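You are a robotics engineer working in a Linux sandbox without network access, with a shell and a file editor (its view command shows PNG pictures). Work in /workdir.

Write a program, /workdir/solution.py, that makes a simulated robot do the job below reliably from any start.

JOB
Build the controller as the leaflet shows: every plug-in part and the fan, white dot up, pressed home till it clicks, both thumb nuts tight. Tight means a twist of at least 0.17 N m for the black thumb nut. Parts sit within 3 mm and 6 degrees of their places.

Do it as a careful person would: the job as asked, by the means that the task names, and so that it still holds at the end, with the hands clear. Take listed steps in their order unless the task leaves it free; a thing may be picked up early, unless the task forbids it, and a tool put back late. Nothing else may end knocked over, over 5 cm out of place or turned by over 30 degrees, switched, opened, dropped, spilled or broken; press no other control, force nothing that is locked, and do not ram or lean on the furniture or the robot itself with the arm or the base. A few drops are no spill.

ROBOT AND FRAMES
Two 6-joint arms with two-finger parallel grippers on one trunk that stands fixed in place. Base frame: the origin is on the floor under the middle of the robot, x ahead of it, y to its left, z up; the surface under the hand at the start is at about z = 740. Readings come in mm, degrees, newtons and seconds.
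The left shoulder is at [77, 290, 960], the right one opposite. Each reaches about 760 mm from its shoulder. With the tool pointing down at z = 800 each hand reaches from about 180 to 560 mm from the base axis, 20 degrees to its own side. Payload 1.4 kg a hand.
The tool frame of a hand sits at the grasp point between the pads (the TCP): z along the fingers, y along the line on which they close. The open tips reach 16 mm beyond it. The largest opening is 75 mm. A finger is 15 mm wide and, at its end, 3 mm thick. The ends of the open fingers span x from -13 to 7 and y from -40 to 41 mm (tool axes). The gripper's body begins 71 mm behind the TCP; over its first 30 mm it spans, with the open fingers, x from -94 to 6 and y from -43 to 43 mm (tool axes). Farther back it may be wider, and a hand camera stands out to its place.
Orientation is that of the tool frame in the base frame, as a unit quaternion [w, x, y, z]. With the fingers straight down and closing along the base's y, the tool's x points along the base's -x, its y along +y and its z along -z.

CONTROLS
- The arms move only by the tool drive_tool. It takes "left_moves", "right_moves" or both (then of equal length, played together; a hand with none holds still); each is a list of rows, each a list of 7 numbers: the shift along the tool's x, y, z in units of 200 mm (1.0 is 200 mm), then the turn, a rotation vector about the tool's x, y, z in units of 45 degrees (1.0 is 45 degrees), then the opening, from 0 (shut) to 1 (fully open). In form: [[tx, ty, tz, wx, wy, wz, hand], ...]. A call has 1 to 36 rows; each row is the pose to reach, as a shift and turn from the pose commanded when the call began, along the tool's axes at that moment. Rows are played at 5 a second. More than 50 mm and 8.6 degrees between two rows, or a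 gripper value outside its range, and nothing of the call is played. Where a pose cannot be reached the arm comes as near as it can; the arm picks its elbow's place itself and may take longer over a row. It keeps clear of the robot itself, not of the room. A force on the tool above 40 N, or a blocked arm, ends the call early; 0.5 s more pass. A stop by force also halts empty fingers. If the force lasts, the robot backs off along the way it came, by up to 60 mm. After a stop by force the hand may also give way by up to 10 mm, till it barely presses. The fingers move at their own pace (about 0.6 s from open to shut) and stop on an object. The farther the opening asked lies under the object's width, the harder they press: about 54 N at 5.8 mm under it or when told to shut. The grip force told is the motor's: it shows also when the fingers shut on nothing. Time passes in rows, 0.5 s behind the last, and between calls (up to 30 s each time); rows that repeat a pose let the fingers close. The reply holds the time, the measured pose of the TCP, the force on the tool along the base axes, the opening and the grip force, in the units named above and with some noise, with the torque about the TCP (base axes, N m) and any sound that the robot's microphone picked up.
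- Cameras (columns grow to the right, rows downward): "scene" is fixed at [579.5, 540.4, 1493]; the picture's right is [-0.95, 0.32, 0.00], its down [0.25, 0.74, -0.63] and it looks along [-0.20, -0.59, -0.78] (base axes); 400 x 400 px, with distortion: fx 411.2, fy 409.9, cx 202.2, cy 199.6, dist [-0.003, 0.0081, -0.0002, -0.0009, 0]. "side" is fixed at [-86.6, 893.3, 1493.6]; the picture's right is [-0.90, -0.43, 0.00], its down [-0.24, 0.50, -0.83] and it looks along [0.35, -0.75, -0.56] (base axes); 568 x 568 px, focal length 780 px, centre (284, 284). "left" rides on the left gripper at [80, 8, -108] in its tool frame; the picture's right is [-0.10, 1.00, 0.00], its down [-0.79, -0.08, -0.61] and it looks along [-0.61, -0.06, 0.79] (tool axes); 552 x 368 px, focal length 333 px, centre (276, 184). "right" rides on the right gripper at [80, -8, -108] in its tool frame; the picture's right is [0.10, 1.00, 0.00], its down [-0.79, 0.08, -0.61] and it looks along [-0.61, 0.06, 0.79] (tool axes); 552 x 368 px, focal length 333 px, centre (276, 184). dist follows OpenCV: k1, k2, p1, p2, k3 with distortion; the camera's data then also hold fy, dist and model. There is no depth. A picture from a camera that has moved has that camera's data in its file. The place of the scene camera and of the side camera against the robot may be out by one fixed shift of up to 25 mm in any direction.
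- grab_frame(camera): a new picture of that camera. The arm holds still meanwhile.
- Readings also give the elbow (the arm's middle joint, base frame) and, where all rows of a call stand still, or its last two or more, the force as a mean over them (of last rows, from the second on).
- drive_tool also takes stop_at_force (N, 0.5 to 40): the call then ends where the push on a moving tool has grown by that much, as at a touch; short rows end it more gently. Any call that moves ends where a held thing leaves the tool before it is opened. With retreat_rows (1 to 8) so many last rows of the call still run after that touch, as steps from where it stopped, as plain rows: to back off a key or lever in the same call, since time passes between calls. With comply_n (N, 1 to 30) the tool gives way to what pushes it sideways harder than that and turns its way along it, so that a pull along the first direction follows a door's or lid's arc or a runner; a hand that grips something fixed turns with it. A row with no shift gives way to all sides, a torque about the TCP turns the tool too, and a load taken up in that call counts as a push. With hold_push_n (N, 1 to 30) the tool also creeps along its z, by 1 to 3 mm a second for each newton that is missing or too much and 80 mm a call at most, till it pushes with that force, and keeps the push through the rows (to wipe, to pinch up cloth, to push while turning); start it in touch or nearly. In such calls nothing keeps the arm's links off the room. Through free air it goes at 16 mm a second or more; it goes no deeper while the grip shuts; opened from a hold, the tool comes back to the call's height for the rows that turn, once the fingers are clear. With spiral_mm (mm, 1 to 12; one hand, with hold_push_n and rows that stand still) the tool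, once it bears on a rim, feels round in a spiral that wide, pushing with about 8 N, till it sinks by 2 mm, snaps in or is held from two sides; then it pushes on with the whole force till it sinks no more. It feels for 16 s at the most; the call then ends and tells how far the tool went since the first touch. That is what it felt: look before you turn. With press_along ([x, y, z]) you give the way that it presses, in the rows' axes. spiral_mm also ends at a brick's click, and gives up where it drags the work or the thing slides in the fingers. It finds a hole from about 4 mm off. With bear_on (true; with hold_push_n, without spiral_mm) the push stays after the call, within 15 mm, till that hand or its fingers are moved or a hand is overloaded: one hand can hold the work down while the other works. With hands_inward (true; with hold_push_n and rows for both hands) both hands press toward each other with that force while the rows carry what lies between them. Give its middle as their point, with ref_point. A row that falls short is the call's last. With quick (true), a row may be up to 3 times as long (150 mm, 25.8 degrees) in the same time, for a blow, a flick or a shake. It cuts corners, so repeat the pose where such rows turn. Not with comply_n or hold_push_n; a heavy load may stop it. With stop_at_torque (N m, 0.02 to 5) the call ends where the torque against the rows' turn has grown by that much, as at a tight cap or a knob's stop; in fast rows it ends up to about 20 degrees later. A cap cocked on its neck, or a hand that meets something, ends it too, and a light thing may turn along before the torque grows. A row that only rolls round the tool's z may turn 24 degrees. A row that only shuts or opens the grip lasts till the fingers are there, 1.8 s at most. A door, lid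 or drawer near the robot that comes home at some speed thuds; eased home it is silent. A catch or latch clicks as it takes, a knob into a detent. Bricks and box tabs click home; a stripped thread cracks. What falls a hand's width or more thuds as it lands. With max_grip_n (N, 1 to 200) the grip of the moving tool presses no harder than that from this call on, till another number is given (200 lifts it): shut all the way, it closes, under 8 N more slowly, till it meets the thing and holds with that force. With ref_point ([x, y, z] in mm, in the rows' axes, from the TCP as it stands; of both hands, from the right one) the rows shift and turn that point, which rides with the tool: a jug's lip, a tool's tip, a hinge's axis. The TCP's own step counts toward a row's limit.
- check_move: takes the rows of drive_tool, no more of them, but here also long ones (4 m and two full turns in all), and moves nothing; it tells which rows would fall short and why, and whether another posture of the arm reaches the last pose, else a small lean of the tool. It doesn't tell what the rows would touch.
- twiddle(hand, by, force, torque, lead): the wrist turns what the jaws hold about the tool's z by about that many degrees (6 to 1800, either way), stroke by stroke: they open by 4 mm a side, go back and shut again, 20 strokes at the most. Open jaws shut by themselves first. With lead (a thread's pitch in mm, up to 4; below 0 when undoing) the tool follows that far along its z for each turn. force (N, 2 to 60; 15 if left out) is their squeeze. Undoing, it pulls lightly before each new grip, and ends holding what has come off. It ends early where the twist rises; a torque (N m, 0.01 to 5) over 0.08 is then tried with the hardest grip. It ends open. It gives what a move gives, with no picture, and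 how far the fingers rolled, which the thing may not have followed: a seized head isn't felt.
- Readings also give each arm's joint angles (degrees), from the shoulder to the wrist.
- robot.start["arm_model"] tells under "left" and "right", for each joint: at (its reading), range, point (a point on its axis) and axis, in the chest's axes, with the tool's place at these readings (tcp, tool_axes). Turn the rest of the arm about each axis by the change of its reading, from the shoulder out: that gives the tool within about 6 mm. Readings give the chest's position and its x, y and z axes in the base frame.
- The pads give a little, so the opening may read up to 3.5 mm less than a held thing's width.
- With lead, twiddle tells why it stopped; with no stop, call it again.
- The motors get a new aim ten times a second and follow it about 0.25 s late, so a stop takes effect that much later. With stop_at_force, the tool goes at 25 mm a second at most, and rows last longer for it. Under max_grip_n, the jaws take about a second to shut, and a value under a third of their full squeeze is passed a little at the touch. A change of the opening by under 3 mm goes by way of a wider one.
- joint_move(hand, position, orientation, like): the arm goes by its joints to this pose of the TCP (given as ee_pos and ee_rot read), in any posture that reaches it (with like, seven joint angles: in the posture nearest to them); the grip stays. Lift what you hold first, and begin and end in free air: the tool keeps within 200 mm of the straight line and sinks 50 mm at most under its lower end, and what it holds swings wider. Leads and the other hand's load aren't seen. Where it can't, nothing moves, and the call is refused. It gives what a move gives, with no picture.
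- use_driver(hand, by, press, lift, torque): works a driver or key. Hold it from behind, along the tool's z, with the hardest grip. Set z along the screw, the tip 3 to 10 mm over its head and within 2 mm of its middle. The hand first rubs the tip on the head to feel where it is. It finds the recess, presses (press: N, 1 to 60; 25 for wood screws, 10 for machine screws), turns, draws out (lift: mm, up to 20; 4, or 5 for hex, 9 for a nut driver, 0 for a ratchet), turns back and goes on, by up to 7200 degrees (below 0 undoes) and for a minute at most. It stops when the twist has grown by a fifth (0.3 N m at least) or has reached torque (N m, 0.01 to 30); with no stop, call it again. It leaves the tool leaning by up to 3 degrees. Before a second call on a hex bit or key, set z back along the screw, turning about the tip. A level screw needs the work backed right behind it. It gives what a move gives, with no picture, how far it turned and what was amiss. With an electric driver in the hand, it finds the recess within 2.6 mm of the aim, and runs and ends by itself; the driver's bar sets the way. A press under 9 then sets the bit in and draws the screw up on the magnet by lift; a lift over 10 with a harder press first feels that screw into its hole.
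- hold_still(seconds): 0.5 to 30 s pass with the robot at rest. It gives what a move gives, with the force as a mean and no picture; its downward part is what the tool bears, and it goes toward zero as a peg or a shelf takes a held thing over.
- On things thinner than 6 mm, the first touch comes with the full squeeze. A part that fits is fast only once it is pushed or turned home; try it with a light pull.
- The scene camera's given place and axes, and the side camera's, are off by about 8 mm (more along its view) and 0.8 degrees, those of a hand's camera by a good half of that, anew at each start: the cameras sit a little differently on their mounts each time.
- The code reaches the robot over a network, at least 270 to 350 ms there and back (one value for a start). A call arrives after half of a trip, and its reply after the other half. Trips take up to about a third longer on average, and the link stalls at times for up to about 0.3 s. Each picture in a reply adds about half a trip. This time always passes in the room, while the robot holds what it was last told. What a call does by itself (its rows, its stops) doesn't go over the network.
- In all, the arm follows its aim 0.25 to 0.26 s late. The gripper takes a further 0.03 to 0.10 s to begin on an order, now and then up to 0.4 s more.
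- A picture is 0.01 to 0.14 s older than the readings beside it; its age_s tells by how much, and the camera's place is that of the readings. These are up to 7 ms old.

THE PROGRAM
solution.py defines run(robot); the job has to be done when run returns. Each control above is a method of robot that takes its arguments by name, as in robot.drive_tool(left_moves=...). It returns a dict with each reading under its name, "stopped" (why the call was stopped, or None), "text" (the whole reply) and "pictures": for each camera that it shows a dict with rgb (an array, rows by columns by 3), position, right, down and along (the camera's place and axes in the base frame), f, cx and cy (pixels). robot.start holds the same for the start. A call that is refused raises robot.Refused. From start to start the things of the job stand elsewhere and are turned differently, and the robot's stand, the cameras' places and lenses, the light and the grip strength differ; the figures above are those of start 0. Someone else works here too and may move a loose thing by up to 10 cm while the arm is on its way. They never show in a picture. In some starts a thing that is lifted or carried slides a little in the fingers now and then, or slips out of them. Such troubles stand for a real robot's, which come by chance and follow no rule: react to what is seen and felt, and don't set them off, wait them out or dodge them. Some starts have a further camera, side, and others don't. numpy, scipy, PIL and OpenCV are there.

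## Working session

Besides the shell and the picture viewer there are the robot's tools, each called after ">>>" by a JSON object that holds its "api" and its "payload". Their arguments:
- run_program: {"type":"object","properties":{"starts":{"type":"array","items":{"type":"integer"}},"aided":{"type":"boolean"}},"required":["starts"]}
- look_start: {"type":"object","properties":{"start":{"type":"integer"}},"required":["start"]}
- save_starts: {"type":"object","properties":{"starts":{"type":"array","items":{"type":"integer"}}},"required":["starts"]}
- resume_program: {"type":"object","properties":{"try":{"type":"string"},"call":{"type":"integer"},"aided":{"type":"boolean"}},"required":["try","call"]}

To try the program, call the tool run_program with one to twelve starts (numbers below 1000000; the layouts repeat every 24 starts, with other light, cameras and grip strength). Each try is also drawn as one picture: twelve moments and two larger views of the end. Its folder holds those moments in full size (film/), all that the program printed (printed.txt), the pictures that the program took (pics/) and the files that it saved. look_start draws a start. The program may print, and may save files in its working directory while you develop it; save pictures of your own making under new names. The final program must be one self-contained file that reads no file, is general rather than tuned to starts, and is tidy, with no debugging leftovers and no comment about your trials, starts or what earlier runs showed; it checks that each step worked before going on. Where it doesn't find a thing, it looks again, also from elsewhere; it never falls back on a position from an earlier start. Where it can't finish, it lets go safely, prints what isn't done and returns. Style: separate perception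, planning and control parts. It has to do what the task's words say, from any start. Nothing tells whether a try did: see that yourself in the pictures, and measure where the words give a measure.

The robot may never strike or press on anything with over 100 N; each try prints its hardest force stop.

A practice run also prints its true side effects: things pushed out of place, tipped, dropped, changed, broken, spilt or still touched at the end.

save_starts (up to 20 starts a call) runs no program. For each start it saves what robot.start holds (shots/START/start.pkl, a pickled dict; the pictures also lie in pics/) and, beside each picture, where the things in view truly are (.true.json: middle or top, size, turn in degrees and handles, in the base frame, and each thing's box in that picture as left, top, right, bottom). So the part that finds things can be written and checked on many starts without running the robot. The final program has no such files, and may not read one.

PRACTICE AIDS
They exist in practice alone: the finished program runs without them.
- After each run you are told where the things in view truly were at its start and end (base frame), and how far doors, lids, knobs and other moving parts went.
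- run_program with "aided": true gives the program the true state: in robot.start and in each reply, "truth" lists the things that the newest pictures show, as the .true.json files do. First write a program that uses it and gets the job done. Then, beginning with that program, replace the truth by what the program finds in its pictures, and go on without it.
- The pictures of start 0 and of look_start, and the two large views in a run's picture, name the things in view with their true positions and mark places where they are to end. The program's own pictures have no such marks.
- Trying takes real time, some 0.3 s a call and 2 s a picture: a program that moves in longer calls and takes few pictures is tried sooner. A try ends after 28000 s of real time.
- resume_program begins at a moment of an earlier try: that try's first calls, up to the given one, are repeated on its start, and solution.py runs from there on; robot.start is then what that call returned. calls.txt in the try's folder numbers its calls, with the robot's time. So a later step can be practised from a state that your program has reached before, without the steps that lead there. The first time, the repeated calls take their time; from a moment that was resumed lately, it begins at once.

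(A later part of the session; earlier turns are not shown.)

>>> {"api": "run_program", "payload": {"starts": [72,73,74,75,76,77,78,79,80,81,82,83], "aided": true}}

```text
start 72: the program ran to its end; ended at 1213 s after 574 calls; force stops 0; side effects: none; picture: runs/026_start72/film.png
truly, at the start (base frame, mm): grey controller base middle [411.0, -73.0, 788.0], turned -90.0 degrees; green main board middle [551.0, -105.0, 768.0], turned -90.0 degrees; white spacer middle [350.0, 204.0, 771.0], turned 10.0 degrees; white spacer middle [318.0, -196.0, 762.0], turned 159.0 degrees; grey fan bridge middle [377.0, -309.0, 761.0], turned -90.0 degrees; processor module middle [325.0, 287.0, 749.0], turned -14.0 degrees; purple driver module middle [522.0, 210.0, 759.0], turned 82.0 degrees; purple driver module middle [607.0, 195.0, 759.0], turned 104.0 degrees; purple driver module middle [473.0, 159.0, 759.0], turned 160.0 degrees; yellow relay middle [358.0, 67.0, 760.0], turned -130.0 degrees; red fuse middle [375.0, 136.0, 759.0], turned -20.0 degrees; orange terminal middle [304.0, -67.0, 751.0], turned -30.0 degrees; orange terminal middle [439.0, 202.0, 760.0], turned 117.0 degrees; black thumb nut middle [573.0, -259.0, 756.0], turned -153.0 degrees; black thumb nut middle [583.0, -364.0, 756.0], turned 148.0 degrees; black fan middle [448.0, -271.0, 759.0], turned 37.0 degrees
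truly, at the end (base frame, mm): grey controller base middle [411.0, -73.0, 788.0], turned -90.0 degrees; green main board middle [411.0, -73.0, 776.0], turned -90.0 degrees; white spacer middle [418.0, 19.0, 789.0], turned 25.0 degrees; white spacer middle [418.0, -165.0, 789.0], turned -142.0 degrees; grey fan bridge middle [417.0, -72.0, 816.0], turned 90.0 degrees; processor module middle [445.0, -30.0, 777.0], turned -90.0 degrees; purple driver module middle [379.0, -7.0, 778.0], turned 91.0 degrees; purple driver module middle [379.0, -79.0, 778.0], turned 90.0 degrees; purple driver module middle [379.0, -43.0, 778.0], turned 90.0 degrees; yellow relay middle [447.0, -125.0, 779.0], turned 90.0 degrees; red fuse middle [413.0, -128.0, 778.0], turned -90.0 degrees; orange terminal middle [375.0, -154.0, 779.0], turned 90.0 degrees; orange terminal middle [375.0, -118.0, 779.0], turned 90.0 degrees; black thumb nut middle [417.0, 19.0, 822.0], turned -149.0 degrees; black thumb nut middle [417.0, -165.0, 822.0], turned 135.0 degrees; black fan middle [417.0, -72.0, 825.0], turned 90.0 degrees
The controller is built.

start 73: the program ran to its end; ended at 1523 s after 712 calls; force stops 0; side effects: none; picture: runs/026_start73/film.png
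truly, at the start (base frame, mm): grey controller base middle [361.0, -123.0, 788.0], turned -90.0 degrees; green main board middle [501.0, -155.0, 768.0], turned -90.0 degrees; white spacer middle [371.0, 105.0, 771.0], turned 59.0 degrees; white spacer middle [335.0, 184.0, 762.0], turned -73.0 degrees; grey fan bridge middle [327.0, -359.0, 761.0], turned -90.0 degrees; processor module middle [438.0, 152.0, 758.0], turned 179.0 degrees; purple driver module middle [338.0, 21.0, 759.0], turned -137.0 degrees; purple driver module middle [438.0, 91.0, 759.0], turned 80.0 degrees; purple driver module middle [267.0, -84.0, 750.0], turned -93.0 degrees; yellow relay middle [578.0, 124.0, 751.0], turned 130.0 degrees; red fuse middle [240.0, 71.0, 750.0], turned -60.0 degrees; orange terminal middle [381.0, 18.0, 760.0], turned 42.0 degrees; orange terminal middle [227.0, 140.0, 751.0], turned 85.0 degrees; black thumb nut middle [224.0, -349.0, 747.0], turned -167.0 degrees; black thumb nut middle [409.0, -416.0, 756.0], turned -139.0 degrees; black fan middle [410.0, -324.0, 759.0], turned -46.0 degrees
truly, at the end (base frame, mm): grey controller base middle [362.0, -124.0, 788.0], turned -90.0 degrees; green main board middle [362.0, -124.0, 776.0], turned -90.0 degrees; white spacer middle [368.0, -216.0, 789.0], turned 89.0 degrees; white spacer middle [368.0, -31.0, 789.0], turned -158.0 degrees; grey fan bridge middle [368.0, -124.0, 816.0], turned 90.0 degrees; processor module middle [396.0, -80.0, 777.0], turned -90.0 degrees; purple driver module middle [330.0, -94.0, 778.0], turned 90.0 degrees; purple driver module middle [330.0, -130.0, 778.0], turned 90.0 degrees; purple driver module middle [330.0, -58.0, 778.0], turned -90.0 degrees; yellow relay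 middle [398.0, -176.0, 779.0], turned 90.0 degrees; red fuse middle [364.0, -178.0, 778.0], turned -90.0 degrees; orange terminal middle [326.0, -168.0, 779.0], turned -90.0 degrees; orange terminal middle [326.0, -204.0, 779.0], turned 90.0 degrees; black thumb nut middle [367.0, -216.0, 822.0], turned -7.0 degrees; black thumb nut middle [368.0, -32.0, 822.0], turned -79.0 degrees; black fan middle [368.0, -124.0, 825.0], turned 0.0 degrees
Trying again: the spacer did not go onto the posts.
The controller is built.

start 74: the program ran to its end; ended at 1370 s after 642 calls; force stops 0; side effects: none; picture: runs/026_start74/film.png
truly, at the start (base frame, mm): grey controller base middle [411.0, -123.0, 788.0], turned -90.0 degrees; green main board middle [551.0, -155.0, 768.0], turned -90.0 degrees; white spacer middle [309.0, 50.0, 762.0], turned 95.0 degrees; white spacer middle [318.0, 99.0, 762.0], turned -49.0 degrees; grey fan bridge middle [377.0, -359.0, 761.0], turned -90.0 degrees; processor module middle [624.0, 110.0, 755.0], turned -149.0 degrees; purple driver module middle [355.0, 119.0, 759.0], turned -102.0 degrees; purple driver module middle [432.0, 61.0, 759.0], turned 136.0 degrees; purple driver module middle [610.0, 2.0, 759.0], turned -149.0 degrees; yellow relay middle [458.0, 7.0, 760.0], turned -14.0 degrees; red fuse middle [362.0, 21.0, 759.0], turned -121.0 degrees; orange terminal middle [260.0, -144.0, 751.0], turned -21.0 degrees; orange terminal middle [453.0, -264.0, 760.0], turned -47.0 degrees; black thumb nut middle [451.0, -404.0, 756.0], turned -93.0 degrees; black thumb nut middle [271.0, -404.0, 747.0], turned -28.0 degrees; black fan middle [471.0, -321.0, 759.0], turned -54.0 degrees
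truly, at the end (base frame, mm): grey controller base middle [411.0, -123.0, 788.0], turned -90.0 degrees; green main board middle [412.0, -123.0, 776.0], turned -90.0 degrees; white spacer middle [417.0, -215.0, 789.0], turned 48.0 degrees; white spacer middle [417.0, -30.0, 789.0], turned -66.0 degrees; grey fan bridge middle [418.0, -123.0, 816.0], turned 90.0 degrees; processor module middle [446.0, -79.0, 778.0], turned -90.0 degrees; purple driver module middle [380.0, -93.0, 778.0], turned -90.0 degrees; purple driver module middle [380.0, -57.0, 778.0], turned 90.0 degrees; purple driver module middle [380.0, -129.0, 778.0], turned -90.0 degrees; yellow relay middle [448.0, -175.0, 779.0], turned -90.0 degrees; red fuse middle [414.0, -177.0, 778.0], turned -90.0 degrees; orange terminal middle [376.0, -204.0, 779.0], turned 90.0 degrees; orange terminal middle [376.0, -167.0, 779.0], turned 90.0 degrees; black thumb nut middle [417.0, -215.0, 822.0], turned -76.0 degrees; black thumb nut middle [417.0, -31.0, 822.0], turned 113.0 degrees; black fan middle [418.0, -123.0, 825.0], turned -90.0 degrees
Trying again: the processor could not be set down.
The controller is built.

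start 75: the program ran to its end; ended at 1311 s after 818 calls; force stops 0; side effects: none; picture: runs/026_start75/film.png
truly, at the start (base frame, mm): grey controller base middle [361.0, -23.0, 788.0], turned -90.0 degrees; green main board middle [501.0, -55.0, 768.0], turned -90.0 degrees; white spacer middle [265.0, 291.0, 762.0], turned 37.0 degrees; white spacer middle [429.0, 250.0, 771.0], turned -31.0 degrees; grey fan bridge middle [327.0, -259.0, 761.0], turned -90.0 degrees; processor module middle [263.0, 202.0, 750.0], turned 148.0 degrees; purple driver module middle [369.0, 144.0, 759.0], turned 156.0 degrees; purple driver module middle [471.0, 254.0, 759.0], turned -124.0 degrees; purple driver module middle [224.0, 146.0, 750.0], turned -116.0 degrees; yellow relay middle [265.0, 77.0, 751.0], turned -149.0 degrees; red fuse middle [559.0, 248.0, 759.0], turned 7.0 degrees; orange terminal middle [203.0, 287.0, 751.0], turned 169.0 degrees; orange terminal middle [302.0, 298.0, 751.0], turned -23.0 degrees; black thumb nut middle [411.0, -193.0, 756.0], turned -18.0 degrees; black thumb nut middle [402.0, -344.0, 756.0], turned -161.0 degrees; black fan middle [244.0, -126.0, 750.0], turned 107.0 degrees
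truly, at the end (base frame, mm): grey controller base middle [361.0, -23.0, 788.0], turned -90.0 degrees; green main board middle [362.0, -22.0, 776.0], turned -90.0 degrees; white spacer middle [265.0, 291.0, 762.0], turned 37.0 degrees; white spacer middle [429.0, 250.0, 771.0], turned -31.0 degrees; grey fan bridge middle [327.0, -259.0, 761.0], turned -90.0 degrees; processor module middle [396.0, 22.0, 777.0], turned -90.0 degrees; purple driver module middle [330.0, 8.0, 778.0], turned 89.0 degrees; purple driver module middle [330.0, 43.0, 778.0], turned 90.0 degrees; purple driver module middle [224.0, 146.0, 750.0], turned -116.0 degrees; yellow relay middle [265.0, 77.0, 751.0], turned -149.0 degrees; red fuse middle [559.0, 248.0, 759.0], turned 7.0 degrees; orange terminal middle [203.0, 287.0, 751.0], turned 169.0 degrees; orange terminal middle [292.0, 395.0, 751.0], turned -23.0 degrees; black thumb nut middle [411.0, -193.0, 756.0], turned -18.0 degrees; black thumb nut middle [402.0, -344.0, 756.0], turned -161.0 degrees; black fan middle [244.0, -126.0, 750.0], turned 107.0 degrees
Trying again: no driver was found.
Trying again: no driver was found.
Trying again: no driver was found.
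Trying again: no driver was found.
Trying again: no driver was found.
Trying again: no driver was found.
Trying again: no driver was found.
Trying again: no driver was found.
Trying again: no driver was found.
Trying again: no driver was found.
Trying again: no driver was found.
Trying again: no driver was found.
Stopped, because no driver was found.
Not done: driver, fuse, relay, terminal, terminal, spacer, spacer, bridge, nut, nut, fan

start 76: the program ran to its end; ended at 1440 s after 658 calls; force stops 0; side effects: none; picture: runs/026_start76/film.png
truly, at the start (base frame, mm): grey controller base middle [411.0, -73.0, 788.0], turned -90.0 degrees; green main board middle [551.0, -105.0, 768.0], turned -90.0 degrees; white spacer middle [608.0, 61.0, 771.0], turned 151.0 degrees; white spacer middle [605.0, 197.0, 771.0], turned -84.0 degrees; grey fan bridge middle [377.0, -309.0, 761.0], turned -90.0 degrees; processor module middle [570.0, 150.0, 758.0], turned -90.0 degrees; purple driver module middle [379.0, 202.0, 759.0], turned 92.0 degrees; purple driver module middle [410.0, 153.0, 759.0], turned 11.0 degrees; purple driver module middle [425.0, 106.0, 759.0], turned 175.0 degrees; yellow relay middle [569.0, 200.0, 760.0], turned 110.0 degrees; red fuse middle [401.0, 66.0, 759.0], turned -100.0 degrees; orange terminal middle [268.0, 113.0, 751.0], turned -126.0 degrees; orange terminal middle [336.0, 76.0, 760.0], turned 54.0 degrees; black thumb nut middle [486.0, -423.0, 756.0], turned 26.0 degrees; black thumb nut middle [469.0, -241.0, 756.0], turned -170.0 degrees; black fan middle [286.0, -220.0, 750.0], turned 28.0 degrees
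truly, at the end (base frame, mm): grey controller base middle [411.0, -73.0, 788.0], turned -90.0 degrees; green main board middle [411.0, -73.0, 776.0], turned -90.0 degrees; white spacer middle [418.0, -165.0, 789.0], turned 137.0 degrees; white spacer middle [418.0, 19.0, 789.0], turned -160.0 degrees; grey fan bridge middle [418.0, -73.0, 816.0], turned 90.0 degrees; processor module middle [445.0, -30.0, 777.0], turned -90.0 degrees; purple driver module middle [380.0, -7.0, 778.0], turned 90.0 degrees; purple driver module middle [380.0, -79.0, 778.0], turned -90.0 degrees; purple driver module middle [379.0, -43.0, 778.0], turned 90.0 degrees; yellow relay middle [447.0, -126.0, 779.0], turned 90.0 degrees; red fuse middle [413.0, -127.0, 778.0], turned -90.0 degrees; orange terminal middle [375.0, -117.0, 779.0], turned 90.0 degrees; orange terminal middle [375.0, -153.0, 779.0], turned 91.0 degrees; black thumb nut middle [418.0, 19.0, 822.0], turned -152.0 degrees; black thumb nut middle [417.0, -165.0, 822.0], turned -29.0 degrees; black fan middle [418.0, -73.0, 825.0], turned 0.0 degrees
Trying again: the fingers missed the terminal.
Trying again: the hand did not get round the spacer.
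Trying again: the fan did not click home.
The controller is built.

start 77: the program ran to its end; ended at 1273 s after 595 calls; force stops 0; side effects: none; picture: runs/026_start77/film.png
truly, at the start (base frame, mm): grey controller base middle [411.0, -73.0, 788.0], turned -90.0 degrees; green main board middle [551.0, -105.0, 768.0], turned -90.0 degrees; white spacer middle [298.0, 132.0, 762.0], turned 165.0 degrees; white spacer middle [350.0, 111.0, 771.0], turned 149.0 degrees; grey fan bridge middle [377.0, -309.0, 761.0], turned -90.0 degrees; processor module middle [386.0, 209.0, 758.0], turned -23.0 degrees; purple driver module middle [404.0, 105.0, 759.0], turned 15.0 degrees; purple driver module middle [315.0, -12.0, 750.0], turned -45.0 degrees; purple driver module middle [320.0, 283.0, 750.0], turned 72.0 degrees; yellow relay middle [268.0, 84.0, 751.0], turned 94.0 degrees; red fuse middle [421.0, 166.0, 759.0], turned -135.0 degrees; orange terminal middle [365.0, 79.0, 760.0], turned 165.0 degrees; orange terminal middle [307.0, -74.0, 751.0], turned 80.0 degrees; black thumb nut middle [433.0, -378.0, 756.0], turned -29.0 degrees; black thumb nut middle [446.0, -283.0, 756.0], turned -23.0 degrees; black fan middle [445.0, -224.0, 759.0], turned -118.0 degrees
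truly, at the end (base frame, mm): grey controller base middle [411.0, -73.0, 788.0], turned -90.0 degrees; green main board middle [412.0, -73.0, 776.0], turned -90.0 degrees; white spacer middle [418.0, 20.0, 789.0], turned 152.0 degrees; white spacer middle [417.0, -165.0, 789.0], turned 177.0 degrees; grey fan bridge middle [418.0, -72.0, 816.0], turned -90.0 degrees; processor module middle [446.0, -29.0, 777.0], turned -90.0 degrees; purple driver module middle [380.0, -43.0, 778.0], turned -91.0 degrees; purple driver module middle [380.0, -7.0, 778.0], turned -91.0 degrees; purple driver module middle [380.0, -79.0, 778.0], turned -90.0 degrees; yellow relay middle [448.0, -125.0, 779.0], turned 90.0 degrees; orange terminal middle [376.0, -116.0, 779.0], turned -90.0 degrees; orange terminal middle [376.0, -153.0, 779.0], turned 90.0 degrees; black thumb nut middle [417.0, -165.0, 822.0], turned 110.0 degrees; black thumb nut middle [418.0, 19.0, 822.0], turned 75.0 degrees; black fan middle [418.0, -72.0, 825.0], turned 0.0 degrees; green cloth middle [558.0, 332.0, 759.0], its own corners [[596.0, 390.0, 741.0], [658.0, 354.0, 743.0], [492.0, 309.0, 741.0], [527.0, 402.0, 743.0]], 24% lying open
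The controller is built.

start 78: the program ran to its end; ended at 1389 s after 630 calls; force stops 0; side effects: none; picture: runs/026_start78/film.png
truly, at the start (base frame, mm): grey controller base middle [461.0, -23.0, 788.0], turned -90.0 degrees; green main board middle [601.0, -55.0, 768.0], turned -90.0 degrees; white spacer middle [390.0, 321.0, 762.0], turned -89.0 degrees; white spacer middle [322.0, 136.0, 762.0], turned -114.0 degrees; grey fan bridge middle [427.0, -259.0, 761.0], turned -90.0 degrees; processor module middle [328.0, 238.0, 749.0], turned 118.0 degrees; purple driver module middle [460.0, 313.0, 750.0], turned -100.0 degrees; purple driver module middle [710.0, 239.0, 750.0], turned 77.0 degrees; purple driver module middle [366.0, 25.0, 750.0], turned 42.0 degrees; yellow relay middle [584.0, 100.0, 760.0], turned -64.0 degrees; red fuse middle [525.0, 131.0, 759.0], turned 10.0 degrees; orange terminal middle [351.0, 242.0, 746.0], turned 119.0 degrees; orange terminal middle [581.0, -207.0, 760.0], turned 2.0 degrees; black thumb nut middle [312.0, -274.0, 747.0], turned -87.0 degrees; black thumb nut middle [533.0, -343.0, 756.0], turned -121.0 degrees; black fan middle [346.0, -100.0, 750.0], turned 26.0 degrees
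truly, at the end (base frame, mm): grey controller base middle [462.0, -23.0, 788.0], turned -90.0 degrees; green main board middle [462.0, -24.0, 776.0], turned -90.0 degrees; white spacer middle [468.0, -115.0, 789.0], turned -60.0 degrees; white spacer middle [469.0, 69.0, 789.0], turned -86.0 degrees; grey fan bridge middle [469.0, -22.0, 816.0], turned -90.0 degrees; processor module middle [496.0, 20.0, 777.0], turned -90.0 degrees; purple driver module middle [430.0, 43.0, 778.0], turned 89.0 degrees; purple driver module middle [430.0, 6.0, 778.0], turned 90.0 degrees; purple driver module middle [430.0, -29.0, 778.0], turned -90.0 degrees; yellow relay middle [497.0, -76.0, 779.0], turned -90.0 degrees; red fuse middle [464.0, -78.0, 778.0], turned -90.0 degrees; orange terminal middle [426.0, -104.0, 779.0], turned 90.0 degrees; orange terminal middle [426.0, -67.0, 779.0], turned 90.0 degrees; black thumb nut middle [469.0, 69.0, 822.0], turned 161.0 degrees; black thumb nut middle [468.0, -115.0, 822.0], turned 59.0 degrees; black fan middle [469.0, -22.0, 825.0], turned 0.0 degrees
Trying again: the spacer is no longer there.
The controller is built.

start 79: the program ran to its end; ended at 1600 s after 790 calls; force stops 0; side effects: none; picture: runs/026_start79/film.png
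truly, at the start (base frame, mm): grey controller base middle [461.0, -23.0, 788.0], turned -90.0 degrees; green main board middle [601.0, -55.0, 768.0], turned -90.0 degrees; white spacer middle [454.0, 172.0, 771.0], turned -126.0 degrees; white spacer middle [319.0, -56.0, 762.0], turned 38.0 degrees; grey fan bridge middle [427.0, -259.0, 761.0], turned -90.0 degrees; processor module middle [349.0, 107.0, 749.0], turned 49.0 degrees; purple driver module middle [477.0, 240.0, 759.0], turned -2.0 degrees; purple driver module middle [472.0, 132.0, 759.0], turned 84.0 degrees; purple driver module middle [367.0, 202.0, 750.0], turned -29.0 degrees; yellow relay middle [653.0, 110.0, 760.0], turned 28.0 degrees; red fuse middle [650.0, 209.0, 759.0], turned 69.0 degrees; orange terminal middle [390.0, 275.0, 751.0], turned -88.0 degrees; orange terminal middle [370.0, -115.0, 751.0], turned -89.0 degrees; black thumb nut middle [509.0, -241.0, 756.0], turned -91.0 degrees; black thumb nut middle [346.0, -233.0, 747.0], turned -33.0 degrees; black fan middle [341.0, -169.0, 750.0], turned 49.0 degrees
truly, at the end (base frame, mm): grey controller base middle [463.0, -22.0, 788.0], turned -91.0 degrees; green main board middle [463.0, -23.0, 776.0], turned -91.0 degrees; white spacer middle [467.0, -114.0, 789.0], turned 146.0 degrees; white spacer middle [472.0, 70.0, 789.0], turned 52.0 degrees; grey fan bridge middle [470.0, -22.0, 816.0], turned -91.0 degrees; processor module middle [498.0, 20.0, 777.0], turned -91.0 degrees; purple driver module middle [433.0, 44.0, 778.0], turned -91.0 degrees; purple driver module middle [432.0, 8.0, 778.0], turned 89.0 degrees; purple driver module middle [431.0, -28.0, 778.0], turned -91.0 degrees; yellow relay middle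 [498.0, -76.0, 780.0], turned 89.0 degrees; red fuse middle [464.0, -77.0, 778.0], turned 89.0 degrees; orange terminal middle [426.0, -66.0, 779.0], turned -91.0 degrees; orange terminal middle [425.0, -102.0, 779.0], turned -91.0 degrees; black thumb nut middle [467.0, -114.0, 822.0], turned 65.0 degrees; black thumb nut middle [471.0, 70.0, 822.0], turned -145.0 degrees; black fan middle [470.0, -22.0, 825.0], turned 179.0 degrees
Trying again: the fan did not click home.
The controller is built.

start 80: the program ran to its end; ended at 687 s after 384 calls; force stops 0; side effects: none; picture: runs/026_start80/film.png
truly, at the start (base frame, mm): grey controller base middle [461.0, -73.0, 788.0], turned -90.0 degrees; green main board middle [601.0, -105.0, 768.0], turned -90.0 degrees; white spacer middle [368.0, -103.0, 762.0], turned 6.0 degrees; white spacer middle [336.0, -219.0, 762.0], turned 22.0 degrees; grey fan bridge middle [427.0, -309.0, 761.0], turned -90.0 degrees; processor module middle [620.0, 150.0, 758.0], turned -90.0 degrees; purple driver module middle [708.0, 47.0, 750.0], turned -9.0 degrees; purple driver module middle [326.0, -84.0, 750.0], turned 175.0 degrees; purple driver module middle [390.0, 131.0, 759.0], turned 151.0 degrees; yellow relay middle [404.0, 85.0, 760.0], turned -36.0 degrees; red fuse middle [411.0, 235.0, 743.0], turned 178.0 degrees; orange terminal middle [338.0, -158.0, 751.0], turned 35.0 degrees; orange terminal middle [310.0, 95.0, 751.0], turned 29.0 degrees; black thumb nut middle [716.0, -354.0, 747.0], turned -96.0 degrees; black thumb nut middle [532.0, -369.0, 756.0], turned 130.0 degrees; black fan middle [530.0, -310.0, 759.0], turned -90.0 degrees
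truly, at the end (base frame, mm): grey controller base middle [455.0, -72.0, 788.0], turned -89.0 degrees; green main board middle [455.0, -72.0, 776.0], turned -89.0 degrees; white spacer middle [368.0, -103.0, 762.0], turned 6.0 degrees; white spacer middle [336.0, -219.0, 762.0], turned 22.0 degrees; grey fan bridge middle [425.0, -308.0, 761.0], turned -89.0 degrees; processor module middle [488.0, -28.0, 777.0], turned -90.0 degrees; purple driver module middle [713.0, 43.0, 751.0], turned -41.0 degrees; purple driver module middle [423.0, -43.0, 778.0], turned 90.0 degrees; purple driver module middle [422.0, -7.0, 778.0], turned 91.0 degrees; yellow relay middle [396.0, 85.0, 760.0], turned -35.0 degrees; red fuse middle [411.0, 235.0, 743.0], turned 178.0 degrees; orange terminal middle [338.0, -158.0, 751.0], turned 35.0 degrees; orange terminal middle [310.0, 95.0, 751.0], turned 29.0 degrees; black thumb nut middle [716.0, -354.0, 747.0], turned -96.0 degrees; black thumb nut middle [530.0, -366.0, 756.0], turned 131.0 degrees; black fan middle [526.0, -307.0, 759.0], turned -89.0 degrees
Trying again: the fingers missed the driver.
Trying again: there is no way to take the driver.
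Trying again: there is no way to take the driver.
Trying again: there is no way to take the driver.
Trying again: there is no way to take the driver.
Trying again: there is no way to take the driver.
Trying again: there is no way to take the driver.
Trying again: there is no way to take the driver.
Trying again: there is no way to take the driver.
Trying again: there is no way to take the driver.
Trying again: there is no way to take the driver.
Trying again: there is no way to take the driver.
Stopped, because there is no way to take the driver.
Not done: driver, fuse, relay, terminal, terminal, spacer, spacer, bridge, nut, nut, fan

start 81: the program ran to its end; ended at 1673 s after 794 calls; force stops 0; side effects: none; picture: runs/026_start81/film.png
truly, at the start (base frame, mm): grey controller base middle [362.0, -20.0, 788.0], turned 100.0 degrees; green main board middle [551.0, -55.0, 768.0], turned -90.0 degrees; white spacer middle [272.0, 125.0, 762.0], turned 51.0 degrees; white spacer middle [427.0, 148.0, 771.0], turned -66.0 degrees; grey fan bridge middle [377.0, -259.0, 761.0], turned -90.0 degrees; processor module middle [567.0, 241.0, 758.0], turned -13.0 degrees; purple driver module middle [470.0, 4.0, 759.0], turned -88.0 degrees; purple driver module middle [471.0, 249.0, 759.0], turned -127.0 degrees; purple driver module middle [483.0, 81.0, 759.0], turned -142.0 degrees; yellow relay middle [698.0, 230.0, 751.0], turned 93.0 degrees; red fuse middle [355.0, 323.0, 750.0], turned 20.0 degrees; orange terminal middle [316.0, 184.0, 751.0], turned -167.0 degrees; orange terminal middle [344.0, 142.0, 760.0], turned 52.0 degrees; black thumb nut middle [479.0, -346.0, 756.0], turned -15.0 degrees; black thumb nut middle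 [565.0, -295.0, 756.0], turned -90.0 degrees; black fan middle [455.0, -202.0, 759.0], turned 48.0 degrees
truly, at the end (base frame, mm): grey controller base middle [360.0, -18.0, 787.0], turned 100.0 degrees; green main board middle [360.0, -18.0, 775.0], turned 100.0 degrees; white spacer middle [369.0, -110.0, 789.0], turned 101.0 degrees; white spacer middle [338.0, 72.0, 787.0], turned -121.0 degrees; grey fan bridge middle [353.0, -19.0, 814.0], turned -81.0 degrees; processor module middle [334.0, -67.0, 775.0], turned 100.0 degrees; purple driver module middle [402.0, -78.0, 778.0], turned -81.0 degrees; purple driver module middle [391.0, -6.0, 778.0], turned -81.0 degrees; purple driver module middle [397.0, -42.0, 778.0], turned 100.0 degrees; yellow relay middle [316.0, 27.0, 776.0], turned 100.0 degrees; red fuse middle [349.0, 35.0, 776.0], turned -81.0 degrees; orange terminal middle [382.0, 67.0, 778.0], turned 100.0 degrees; orange terminal middle [388.0, 31.0, 779.0], turned 99.0 degrees; black thumb nut middle [368.0, -110.0, 822.0], turned 25.0 degrees; black thumb nut middle [337.0, 72.0, 820.0], turned -84.0 degrees; black fan middle [352.0, -19.0, 824.0], turned 100.0 degrees
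Trying again: the nut did not go onto the posts.
Trying again: the fan did not click home.
The controller is built.

start 82: the program ran to its end; ended at 2132 s after 989 calls; force stops 1, the hardest at 41 N; side effects: none; picture: runs/026_start82/film.png
truly, at the start (base frame, mm): grey controller base middle [411.0, -123.0, 788.0], turned -90.0 degrees; green main board middle [551.0, -155.0, 768.0], turned -90.0 degrees; white spacer middle [476.0, 19.0, 771.0], turned 162.0 degrees; white spacer middle [367.0, 264.0, 762.0], turned -39.0 degrees; grey fan bridge middle [377.0, -359.0, 761.0], turned -90.0 degrees; processor module middle [297.0, 128.0, 749.0], turned -119.0 degrees; purple driver module middle [307.0, 11.0, 750.0], turned 76.0 degrees; purple driver module middle [362.0, 108.0, 759.0], turned 169.0 degrees; purple driver module middle [349.0, 22.0, 759.0], turned 36.0 degrees; yellow relay middle [276.0, -83.0, 751.0], turned 106.0 degrees; red fuse middle [347.0, 203.0, 750.0], turned -79.0 degrees; orange terminal middle [656.0, 146.0, 746.0], turned -85.0 degrees; orange terminal middle [418.0, 39.0, 760.0], turned -11.0 degrees; black thumb nut middle [494.0, -408.0, 756.0], turned 176.0 degrees; black thumb nut middle [309.0, -350.0, 747.0], turned -58.0 degrees; black fan middle [470.0, -322.0, 759.0], turned -173.0 degrees
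truly, at the end (base frame, mm): grey controller base middle [411.0, -124.0, 788.0], turned -92.0 degrees; green main board middle [412.0, -125.0, 776.0], turned -92.0 degrees; white spacer middle [414.0, -217.0, 789.0], turned -143.0 degrees; white spacer middle [421.0, -33.0, 789.0], turned -144.0 degrees; grey fan bridge middle [418.0, -124.0, 816.0], turned 88.0 degrees; processor module middle [448.0, -81.0, 777.0], turned -92.0 degrees; purple driver module middle [383.0, -57.0, 778.0], turned 88.0 degrees; purple driver module middle [380.0, -129.0, 778.0], turned 88.0 degrees; purple driver module middle [381.0, -93.0, 778.0], turned 88.0 degrees; yellow relay middle [446.0, -178.0, 779.0], turned 88.0 degrees; red fuse middle [412.0, -178.0, 778.0], turned -91.0 degrees; orange terminal middle [375.0, -167.0, 779.0], turned -92.0 degrees; orange terminal middle [373.0, -203.0, 779.0], turned 88.0 degrees; black thumb nut middle [421.0, -33.0, 822.0], turned 13.0 degrees; black thumb nut middle [414.0, -216.0, 822.0], turned 47.0 degrees; black fan middle [418.0, -124.0, 825.0], turned -92.0 degrees
Trying again: a thing has slipped out of the fingers.
Trying again: the fuse did not click home.
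Trying again: the terminal did not click home.
Trying again: a thing has slipped out of the fingers.
Trying again: the spacer did not go onto the posts.
The controller is built.

start 83: the program ran to its end; ended at 1946 s after 873 calls; force stops 0; side effects: none; picture: runs/026_start83/film.png
truly, at the start (base frame, mm): grey controller base middle [361.0, 77.0, 788.0], turned -90.0 degrees; green main board middle [501.0, 45.0, 768.0], turned -90.0 degrees; white spacer middle [425.0, 226.0, 771.0], turned -37.0 degrees; white spacer middle [333.0, 433.0, 762.0], turned -141.0 degrees; grey fan bridge middle [327.0, -159.0, 761.0], turned -90.0 degrees; processor module middle [631.0, 337.0, 749.0], turned 157.0 degrees; purple driver module middle [369.0, 208.0, 759.0], turned -86.0 degrees; purple driver module middle [249.0, 405.0, 750.0], turned 27.0 degrees; purple driver module middle [266.0, 259.0, 750.0], turned -65.0 degrees; yellow relay middle [389.0, 384.0, 751.0], turned -171.0 degrees; red fuse middle [318.0, 270.0, 759.0], turned 33.0 degrees; orange terminal middle [519.0, 360.0, 760.0], turned 80.0 degrees; orange terminal middle [217.0, 244.0, 751.0], turned 129.0 degrees; black thumb nut middle [270.0, -190.0, 747.0], turned -82.0 degrees; black thumb nut middle [400.0, -86.0, 756.0], turned -39.0 degrees; black fan middle [418.0, -217.0, 759.0], turned -19.0 degrees
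truly, at the end (base frame, mm): grey controller base middle [362.0, 77.0, 788.0], turned -90.0 degrees; green main board middle [362.0, 78.0, 776.0], turned -90.0 degrees; white spacer middle [368.0, -15.0, 789.0], turned -158.0 degrees; white spacer middle [368.0, 169.0, 789.0], turned 113.0 degrees; grey fan bridge middle [368.0, 77.0, 816.0], turned -90.0 degrees; processor module middle [396.0, 122.0, 777.0], turned -90.0 degrees; purple driver module middle [331.0, 144.0, 778.0], turned -90.0 degrees; purple driver module middle [331.0, 108.0, 778.0], turned -90.0 degrees; purple driver module middle [330.0, 72.0, 778.0], turned -90.0 degrees; yellow relay middle [398.0, 26.0, 779.0], turned 90.0 degrees; red fuse middle [364.0, 23.0, 778.0], turned -90.0 degrees; orange terminal middle [326.0, 34.0, 779.0], turned -91.0 degrees; orange terminal middle [326.0, -2.0, 779.0], turned 90.0 degrees; black thumb nut middle [270.0, -190.0, 747.0], turned -72.0 degrees; black thumb nut middle [402.0, -43.0, 761.0], turned -93.0 degrees; black fan middle [419.0, -217.0, 759.0], turned -19.0 degrees
Trying again: the terminal could not be set down.
Trying again: the nut did not go onto the posts.
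Trying again: the nut did not go onto the posts.
Stopped, because a nut did not get tight.
Not done: nut, nut, fan
```

```bash
cd /workdir/runs; sed -n 1,135p 026_start75/log.txt | grep -vE "push|close|shut" | cut -c1-170
```

```text
eye left [ -0.07  -2.47 -11.11  -0.14   0.06   0.13]
eye right [ 3.72 -1.26 -7.24 -0.22  0.12  0.25]
   look#0 c3 l  
   look#1 c5 l  
   look#2 c7 l  
   look#3 c9 l  
   look#4 c11 l  
   look#5 c13 l  
   look#6 c16 r  
   look#7 c18 r  
   look#8 c20 r  
   look#9 c22 r  
   look#10 c24 r  
   look#11 c26 r  
  enter fan [ 238. -125.  750.] m2.01  [err [-6.3  0.6 -0.2] y-0 t0/0]
  enter nut [ 405. -193.  756.] m1.98  [err [-6.1  0.5 -0. ] y0 t0/0]
  enter nut [ 396. -343.  756.] m1.93  [err [-5.7  0.6 -0. ] y0 t0/0]
  enter processor [257. 203. 749.] m1.65  [err [-6.2  1.  -1.2] y1 t0/4]
  enter driver [466. 256. 759.] m1.93  [err [-5.3  1.8 -0.4] y-0 t0/3]
  enter driver [363. 145. 759.] m1.90  [err [-5.6  1.2 -0.4] y0 t0/0]
  enter driver [218. 147. 750.] m1.68  [err [-6.4  1.3 -0.4] y0 t0/0]
  enter fuse [556. 250. 759.] m1.41  [err [-2.9  2.1 -0.2] y1 t0/0]
  enter relay [259.  78. 751.] m1.84  [err [-5.9  1.4  0. ] y0 t0/0]
  enter terminal [296. 299. 751.] m1.90  [err [-6.   1.5 -0.2] y0 t0/0]
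  enter terminal [197. 289. 751.] m1.72  [err [-5.8  1.6 -0.2] y1 t0/0]
  enter spacer [422. 252. 771.] m2.21  [err [-7.   1.5  0.2] y0 t0/0]
  enter spacer [258. 292. 762.] m1.86  [err [-6.5  1.   0.2] y0 t0/0]
== board c26 t38 cpu21
   look#12 c28 r bas75 boa90 
  pick c28 right final=True w26.0 at[502. -64. 783.] lean15 q[29. 58. 62. 45. 98. 28.] grasp[10.   6.1 23.9] open8
   look#13 c30 r boa89 
   look#14 c42 r *boa85 hol96 fus81 nut96  [err [-6.2  0.3 -0.2] y-0 t0/0]
   look#15 c44 r *boa85 hol96 nut91 fus79  [err [-5.4 -0.2 -0.4] y-0 t0/0]
   look#16 c53 r boa89 bas65 hol93 fus82 
   left at [-0.6  0.8  0.2 -0.1 -0.   0.1] True  [err [-6.1 -0.2 -0.1] y-0 t0/0]
== processor c53 t104 cpu26
   look#17 c55 r spa61 ter83 
   look#18 c58 l hol88 dri85 dri93 
   identify processor [257. 203. 749.] -> [258. 203. 750.] merit 1.42 tilt 3
  enter processor [258. 203. 749.] m1.42  [err [-5.   0.5 -1. ] y-1 t0/4]
  pick c58 left final=False w17.6 at[257. 203. 768.] lean10 q[ 27.  28. 127.  34.  89.  -6.] grasp[ 0.8  0.  28.1] open8 to[350. 300. 740.] tilt0
   look#19 c60 l spa54 pro69 dri86 ter92 rel79 
   look#20 c69 l *pro65 spa35 spa77 dri79 ter74 ter96  [err [-6.   0.   0.6] y-0 t0/4]
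== processor c74 t146 cpu32
   look#21 c76 l hol88 spa61 dri90 fus58 
   look#22 c78 l hol91 spa28 spa58 ter1 dri85 dri83 rel86 
   identify processor [349. 301. 749.] -> [348. 302. 749.] merit 1.59 tilt 1
  enter processor [348. 302. 749.] m1.59  [err [-5.8  1.2 -0.2] y0 t0/0]
  pick c78 left final=True w17.6 at[348. 303. 769.] lean0 q[-10.  24. 129.  26.  88.  80.] grasp[ 1.   0.  28.9] open8
   look#23 c80 l spa75 pro66 spa48 dri91 ter0 
   look#24 c94 l *pro73 bas75 boa82  [err [-6.4  0.9 -1. ] y0 t0/0]
   look#25 c96 l *pro73 bas81 boa82  [err [-6.7  0.3  0. ] y-0 t0/1]
   look#26 c103 l *pro76 bas77 boa83  [err [-5.9  0.9 -0.2] y0 t0/0]
   look#27 c110 l bas86 boa85 pro81 rel80 fan95 
   left at [-0.2 -0.5  0.1 -0.6 -0.3  0. ] True  [err [-5.4  0.6 -0.5] y0 t1/1]
== driver c110 t219 cpu35
   look#28 c112 l hol90 spa74 dri89 
   look#29 c115 r spa22/13 ter88 
   identify terminal [296. 299. 751.] -> [296. 299. 751.] merit 0.00 tilt 0
   look#30 c118 l spa54 dri85 
   identify terminal [287. 397. 750.] -> [286. 398. 750.] merit 1.99 tilt 1
  enter terminal [286. 398. 751.] m1.99  [err [-5.6  2.7 -0.2] y0 t0/0]
   look#31 c120 l hol91 spa88 fus67 
   look#32 c122 l hol95 spa75 fus77 
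   identify driver [466. 255. 759.] -> [466. 255. 758.] merit 1.84 tilt 1
  enter driver [466. 255. 759.] m1.84  [err [-5.   0.4 -0.4] y-1 t0/3]
  pick c122 left final=True w18.3 at[466. 255. 777.] lean0 q[ 0. 47. 86. 46. 88. 56.] grasp[ 0.   0.  28.1] open8
   look#33 c124 l hol95 spa81 dri91 fus77 
   look#34 c134 l *dri80 bas83 boa90 rel95  [err [-5.9  0.5 -0.1] y0 t0/3]
   look#35 c140 l boa87 bas88 dri93 rel96 
   left at [ 0.5  0.1 -0.   0.1 -0.1 -0.2] True  [err [-6.2  1.1 -0.8] y-0 t0/2]
== driver c140 t279 cpu42
   look#36 c142 l hol92 bas68 boa82 spa50 
   look#37 c144 l boa89 bas84 dri93 rel84 
   identify driver [363. 145. 758.] -> [363. 145. 758.] merit 1.78 tilt 0
  enter driver [363. 146. 759.] m1.78  [err [-5.8  2.1 -0.3] y0 t0/0]
  pick c144 left final=True w18.3 at[363. 146. 777.] lean0 q[ 26.  38. 103.  38.  88.   2.] grasp[ 0.   0.  28.1] open8
   look#38 c146 l boa91 bas76 hol92/9 spa62 dri92 fus75 
   look#39 c155 l *dri79 boa91 bas81  [err [-5.8  0.2 -0.3] y0 t0/0]
   look#40 c162 l boa87 bas84 dri92 
   left at [ 0.1  0.2 -0.2  0.2 -0.3 -0.2] True  [err [-6.2  0.3 -1.1] y1 t0/0]
== driver c162 t318 cpu45
   identify driver [218. 147. 750.] -> [218. 147. 750.] merit 0.00 tilt 0
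  SEARCH driver
   look#41 c164 l hol94 bri78 spa59 bas72 fan97 
   look#42 c166 l hol97 bas88 spa50 rel97 ter92 
   look#43 c169 r boa93 bas96 spa42 rel92 ter92 
   identify driver [218. 147. 750.] -> [218. 147. 750.] merit 0.00 tilt 0
   look#44 c171 r bas81 boa90 bri92 fan97 hol97 nut94 
   look#45 c173 r bri97 bas82 nut95 nut94 
   look#46 c175 r  
   look#47 c177 r  
   look#48 c179 r  
   look#49 c181 r bri97 bas83 boa90 hol98 fan93 rel81 nut93 
   look#50 c184 l boa93 bas86 spa51 ter71 rel97 ter84 
   look#51 c186 l hol97 spa49 spa68 ter81 ter94 
   look#52 c188 l fus74 
   look#53 c190 l hol98 fus89 
   look#54 c192 l hol97 spa74 fus70 
   look#55 c194 l boa92 bas81 spa49 rel85 ter90 
   identify driver [218. 148. 750.] -> [218. 148. 750.] merit 0.00 tilt 0
   look#56 c196 l hol94 spa64 ter85 fus72 
   look#57 c198 l fus72 
   look#58 c200 l hol96 fus71 
   look#59 c202 l  
   look#60 c204 l bas85 boa94 hol98 spa88 bri63 rel79 fus67 nut94 
   look#61 c206 l bas91 boa94 bri87 hol96 fan97 nut97 
   look#62 c208 l hol96 bas97 boa94 spa55 fan96 spa69 rel96 
   look#63 c211 r bri91 nut96 
   look#64 c213 r  
   look#65 c215 r  
   look#66 c217 r hol98 
   look#67 c219 r bas86 boa93 bri94 fan94 hol96 nut97 
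   look#68 c221 r boa89 bas90 hol98 spa38 rel73 spa29 
   look#69 c223 r bri93 bas100 boa89 fan95 nut95 nut97 rel76 
   identify driver [218. 147. 750.] -> [218. 147. 750.] merit 0.00 tilt 0
  search -> False
```

```bash
cd /workdir/runs; awk '/^== bridge/{f=1} f' 026_start83/log.txt | cut -c1-150 | awk '{ if ($1 ~ /^turn/) {n++; if (n%3) next} print}' | head -170
```

```text
== bridge c420 t815 cpu87
   look#92 c422 l bri76 bas78 boa93 fan91 nut92 
  pick c422 right final=True w50.0 at[ 329. -165.  771.] lean10 q[ 30.  24. 126.  23.  81. -61.] grasp[-2.2  0.  10.7] open8
   look#93 c425 r bri86 bas66 nut76 boa72 
   close w48.8
   shut w48.8 off [ 0.5 -0.5 -0.7]  [err [ 2.1 -3.5  0.8] y-1 t0/0]
   look#94 c436 r *bri68 bas95  [err [ 5.8 -4.3  0.7] y-1 t1/0]
    push4 c439 [-0.9  0.5 11.1] y-0.2 F[2 2 8] Tz0.01 w48.8  
    push4 c440 [-0.5 -0.3 10.3] y-0.3 F[-2 -2  2] Tz-0.03 w48.8  
    push4 c441 [0.4 0.2 5.2] y-0.1 F[0 2 1] Tz-0.01 w48.8  
    push4 c442 [ 0.2 -0.2  1.5] y-0.1 F[-2 -2  1] Tz0.02 w48.8  
    push4 c443 [-0.3 -0.3  1.1] y0.1 F[-2 -2  4] Tz-0.09 w48.8  
    push4 c444 [ 0.2 -0.1  1.5] y0.2 F[0 3 5] Tz-0.07 w48.8  
    push4 c445 [-0.  -0.3  1.5] y-0.1 F[-2 -2  1] Tz0.07 w48.8  
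    push4 c446 [-0.1 -0.5  1.2] y-0.2 F[0 2 7] Tz-0.09 w48.8  
    push4 c447 [-0.9 -0.8  1. ] y0.3 F[-1  0  7] Tz0.01 w48.8  
    push5 c448 [-0.9 -0.7  1.2] y0.3 F[0 0 6] Tz-0.08 w48.8  
   look#95 c452 r bri68 boa67 bas90 hol92 
   left at [-0.4  0.1  1.4 -0.1 -0.   0.3] True  [err [ 6.3 -4.3  0.9] y-1 t0/0]
== nut c452 t898 cpu90
   look#96 c454 r boa71 bas69 bri61 
   look#97 c456 r fan91 
   identify nut [404. -91. 755.] -> [403. -90. 755.] merit 1.84 tilt 0
  enter nut [403. -90. 756.] m1.84  [err [ 3.2 -4.1  0. ] y0 t0/0]
  pick c456 right final=True w23.7 at[403. -90. 772.] lean0 q[27. 44. 93. 42. 90. 70.] grasp[ 0.   0.  22.8] open8
   look#98 c458 r nut94 
   close w23.7
   shut w23.7 off [-0.8 -0.1 -0.8]  [err [ 3.3 -4.   0. ] y0 t0/0]
   look#99 c469 r *nut39 bri58 boa51 bas68  [err [ 3.4 -3.7 -1.4] y0 t0/1]
   look#100 c474 r *nut40 bri60 boa53 bas71  [err [ 3.7 -4.5 -1.5] y0 t0/1]
    push4 c477 [ 0.8  0.1 12.4]  F[-1 -1  0] Tz0.0 w23.7  
   look#101 c481 r *nut42 bri60 boa51 bas65  [err [ 3.7 -4.  -1.8] y0 t0/0]
    push4 c484 [ 0.1  1.1 11.9]  F[0 2 8] Tz-0.01 w23.7  
    push4 c485 [ 0.3  1.3 12.2]  F[-2  0  1] Tz0.01 w23.7  
   look#102 c490 r *nut38 bri60 boa52 bas65  [err [ 3.3 -3.4 -1.2] y0 t0/1]
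    push4 c493 [ 0.3  0.2 11.7]  F[-2 -2  4] Tz0.02 w23.7  
    push4 c494 [ 0.2  0.4 11.8]  F[0 0 7] Tz-0.02 w23.7  
   look#103 c498 r *nut41 bri62 boa49 bas70  [err [ 3.6 -3.7 -1.3] y0 t0/1]
    push4 c501 [ 0.8 -1.4 11.7]  F[-1 -1  0] Tz0.02 w23.7  
    push4 c502 [ 0.9 -0.9 11.5]  F[0 0 6] Tz0.01 w23.7  
   look#104 c508 r *nut36 bri56 boa52 bas71  [err [ 3.1 -4.  -1.3] y0 t1/1]
    push4 c511 [ 0.5  1.2 12.1]  F[0 0 5] Tz0.0 w23.7  
    push4 c512 [ 0.3  1.3 12.1]  F[0 1 4] Tz0.0 w23.7  
   look#105 c516 r *nut39 bri62 boa53 bas66  [err [ 3.4 -3.6 -1.5] y0 t0/1]
    push4 c519 [-1.3  0.7 11.4]  F[1 1 6] Tz0.0 w23.7  
    push4 c520 [-1.2  0.7 11.4]  F[0 0 3] Tz0.0 w23.7  
   look#106 c525 r *nut39 bri54/9 boa54 bas64  [err [ 3.8 -4.2 -1. ] y0 t0/0]
    push4 c528 [ 2.   0.  11.7]  F[0 1 7] Tz0.01 w23.7  
    push4 c529 [ 1.3 -0.3 12. ]  F[0 1 3] Tz0.0 w23.7  
   look#107 c534 r *nut39 bri60 boa53 bas64  [err [ 3.3 -3.8 -2.2] y0 t0/1]
    push4 c536 [ 0.3  1.4 12.1]  F[-1 -2  1] Tz-0.01 w23.7  
    push4 c537 [-0.2  1.2 11.9]  F[0 2 8] Tz0.03 w23.7  
   look#108 c542 r *nut41 bri60 boa57 bas68  [err [ 2.8 -3.4 -2.2] y0 t0/1]
    push4 c545 [-0.4 -1.1 11.4]  F[-1 -1  2] Tz-0.03 w23.7  
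    push4 c546 [-0.8 -1.2 11.2]  F[-1 -1  5] Tz0.01 w23.7  
   look#109 c550 r *nut43 bri53/14 boa49 bas65  [err [ 3.4 -4.4 -1.9] y0 t0/0]
    push4 c553 [ 1.4  2.  11.4]  F[1 0 8] Tz0.01 w23.7  
    push4 c554 [ 1.4  2.  11.5]  F[-2  0  1] Tz-0.01 w23.7  
   look#110 c560 r *nut35 bri58 boa54 bas56  [err [ 3.1 -3.7 -2. ] y0 t0/1]
    push4 c563 [-2.4 -0.1 11.5]  F[0 0 8] Tz0.01 w23.7  
    push4 c564 [-2.3  0.3 11.7]  F[ 0 -1  2] Tz0.01 w23.7  
   look#111 c568 r *nut42 bri53 boa52 bas67  [err [ 3.7 -3.8 -1.8] y0 t0/1]
    push4 c571 [ 2.  -2.3 11.3]  F[-1  0  5] Tz0.01 w23.7  
    push4 c572 [ 1.7 -2.2 11.4]  F[0 1 7] Tz0.03 w23.7  
   look#112 c578 r *nut37 bri58 boa54 bas70  [err [ 2.9 -4.5 -1.7] y0 t0/1]
    push4 c581 [ 0.4  2.4 12.2]  F[-2 -2  3] Tz-0.01 w23.7  
    push4 c582 [ 0.2  2.8 11.9]  F[0 0 9] Tz-0.02 w23.7  
   look#113 c586 r *nut40 bri63/11 boa53 bas63  [err [ 2.6 -3.9 -1.5] y0 t0/1]
   look#114 c588 r *nut35 bri60 boa53 bas67  [err [ 2.5 -3.7 -1.3] y0 t0/1]
    push4 c591 [-1.3 -1.6 11. ]  F[-1 -1  2] Tz0.0 w23.7  
    push4 c592 [-1.3 -1.4 11.1]  F[-1  0  6] Tz0.0 w23.7  
PRINT Trying again: the nut did not go onto the posts.
   look#115 c597 r *nut83  [err [ 4.5 -6.  -2.6] y0 t0/1]
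    push4 c599 [ 70.4  30.3 -66.9]  F[0 0 5] Tz-0.01 w23.7  
== nut c602 t1187 cpu109
   look#116 c605 l fan90 
   look#117 c608 r fan90 
   identify nut [ 272. -193.  747.] -> [ 272. -193.  746.] merit 1.63 tilt 0
  enter nut [ 271. -193.  747.] m1.63  [err [ 1.4 -3.5 -0. ] y0 t0/0]
  pick c608 right final=True w23.7 at[ 271. -193.  763.] lean0 q[ 30.  23. 133.  23.  90. -12.] grasp[ 0.   0.  22.8] open8
   look#118 c610 r fan93 nut70 
   close w22.2
   shut w22.2 off [-0.   4.3  2. ]  [err [ 1.1 -3.4 -0.1] y0 t0/0]
   look#119 c623 r *nut42 bri59 boa52 bas66  [err [ 3.  -4.1  0.8] y0 t0/1]
    push4 c626 [ 0.6  1.2 14.3]  F[1 0 7] Tz-0.02 w22.2  
   look#120 c630 r *nut32 bri51 boa52 bas52  [err [ 3.5 -4.1  0.7] y0 t0/1]
    push4 c633 [ 1.8  0.2 14.1]  F[-1 -1  2] Tz0.04 w22.2  
   look#121 c636 r *nut32 bri56 boa50 bas67  [err [ 3.4 -3.7  0.3] y0 t0/1]
    push4 c638 [-0.1  0.  14. ]  F[-1  0  6] Tz0.03 w22.2  
   look#122 c642 r *nut37 bri56 boa48 bas56  [err [ 4.  -4.7  0.9] y0 t1/1]
    push4 c645 [ 0.1 -0.6 14.4]  F[0 0 3] Tz0.02 w22.2  
   look#123 c649 r *nut34 bri55 boa51 bas61  [err [ 3.  -3.5  0.3] y0 t0/1]
    push4 c652 [ 0.7  0.8 13.9]  F[-2 -1  4] Tz-0.02 w22.2  
   look#124 c656 r *nut39 bri59/21 boa55 bas65  [err [ 2.8 -3.4  1.1] y0 t0/1]
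   look#125 c658 r *nut32 bri54 boa53 bas69  [err [ 3.3 -3.5  1.1] y0 t0/1]
    push4 c661 [-0.9  0.1 13.5]  F[0 0 7] Tz-0.01 w22.2  
   look#126 c666 r *nut35 bri53/13 boa51 bas57  [err [ 3.7 -3.9  1. ] y0 t0/2]
    push4 c669 [ 2.2 -0.5 13.5]  F[-1 -1  1] Tz0.01 w22.2  
   look#127 c674 r *nut32 bri53 boa54 bas65  [err [ 3.4 -4.1  0.6] y0 t1/1]
    push4 c677 [-0.3  1.8 13.7]  F[0 2 6] Tz-0.01 w22.2  
   look#128 c681 r *nut40 bri60 boa55 bas68  [err [ 2.8 -3.7  0.4] y0 t1/1]
    push4 c684 [-0.3 -1.2 13.3]  F[-1 -1  4] Tz0.01 w22.2  
   look#129 c689 r *nut40 bri56 boa53 bas59  [err [ 3.3 -3.9  0.2] y0 t0/1]
    push4 c691 [ 2.3  1.5 13.9]  F[0 0 3] Tz-0.07 w22.2  
   look#130 c694 r *nut34 bri56 boa54 bas61  [err [ 3.  -3.9  0.4] y0 t0/1]
    push4 c697 [-1.3 -0.  13.5]  F[0 1 6] Tz-0.01 w22.2  
   look#131 c702 r *nut40 bri53 boa52 bas68  [err [ 3.  -4.5  0.8] y0 t0/1]
    push4 c705 [ 1.5 -1.2 13.9]  F[-2 -1  2] Tz0.02 w22.2  
   look#132 c708 r *nut30 bri53 boa51 bas65  [err [ 3.8 -4.2 -0. ] y0 t0/1]
    push4 c711 [ 0.5  2.  13.9]  F[-2  0  4] Tz0.01 w22.2  
   look#133 c715 r *nut32 bri58/17 boa52 bas63  [err [ 3.6 -3.8  0.6] y0 t1/1]
    push4 c718 [-1.4 -0.6 13. ]  F[0 2 7] Tz-0.02 w22.2  
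PRINT Trying again: the nut did not go onto the posts.
   look#134 c723 r *nut59 fan92  [err [ 1.2 -3.5 -1. ] y0 t1/1]
    push4 c725 [ 174.9 -100.6  -75.9]  F[0 1 7] Tz-0.02 w22.2  
== nut c728 t1403 cpu124
   look#135 c730 r boa69 bas78 bri53 
   look#136 c732 r fan93 
   identify nut [404. -90. 754.] -> [404. -89. 755.] merit 1.86 tilt 0
  enter nut [403. -89. 756.] m1.86  [err [ 2.5 -3.7  0.1] y0 t0/0]
  pick c732 right final=True w23.7 at[403. -89. 769.] lean0 q[27. 46. 91. 43. 90. 60.] grasp[-0.   0.  19.8] open8
   look#137 c734 r fan95 nut98 
   close w23.7
   shut w23.7 off [ 0.7 -0.6 -0.4]  [err [ 2.6 -3.7  0.1] y0 t0/0]
   look#138 c745 r *nut41 bri59 boa51 bas62  [err [ 3.8 -3.9 -2. ] y0 t1/1]
    push4 c748 [ 1.1  0.2 11.3]  F[-2 -2  2] Tz0.0 w23.7  
    push4 c749 [ 0.8  0.3 11.1]  F[0 1 7] Tz-0.02 w23.7  
   look#139 c753 r *nut42 bri50 boa50 bas72/10  [err [ 4.1 -5.7 -2.4] y0 t1/1]
    push4 c756 [ 1.2  1.3 10.6]  F[0 1 4] Tz0.0 w23.7  
    push4 c757 [ 0.2  0.3 10.7]  F[1 0 5] Tz-0.02 w23.7  
    turn28 [-0.2 -1.3  8. ] F[-1 -2  1] Tz-0.01 w4.8  
    turn28 [-0.6 -1.5  6.7] F[0 1 1] Tz0.0 w4.8  
    turn28 [-0.9 -1.4  5.2] F[1 1 2] Tz-0.01 w5.2  
    turn28 [-0.7 -1.2  2.8] F[ 0 -1  0] Tz-0.01 w5.2  
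    turn28 [-1.2 -1.6  1.9] F[1 1 2] Tz-0.02 w5.2  
    turn28 [-0.8 -1.5 -0. ] F[0 2 2] Tz0.0 w5.2  
    turn28 [-1.4 -1.7 -1.5] F[0 0 4] Tz0.0 w5.2  
    turn28 [-2.1 -2.2 -1.9] F[0 1 4] Tz0.02 w5.2  
   look#140 c872 r bas98 boa88 nut16 nut92 
PRINT Stopped, because a nut did not get tight.
PRINT Not done: nut, nut, fan
END c873 t1946 cpu134
```

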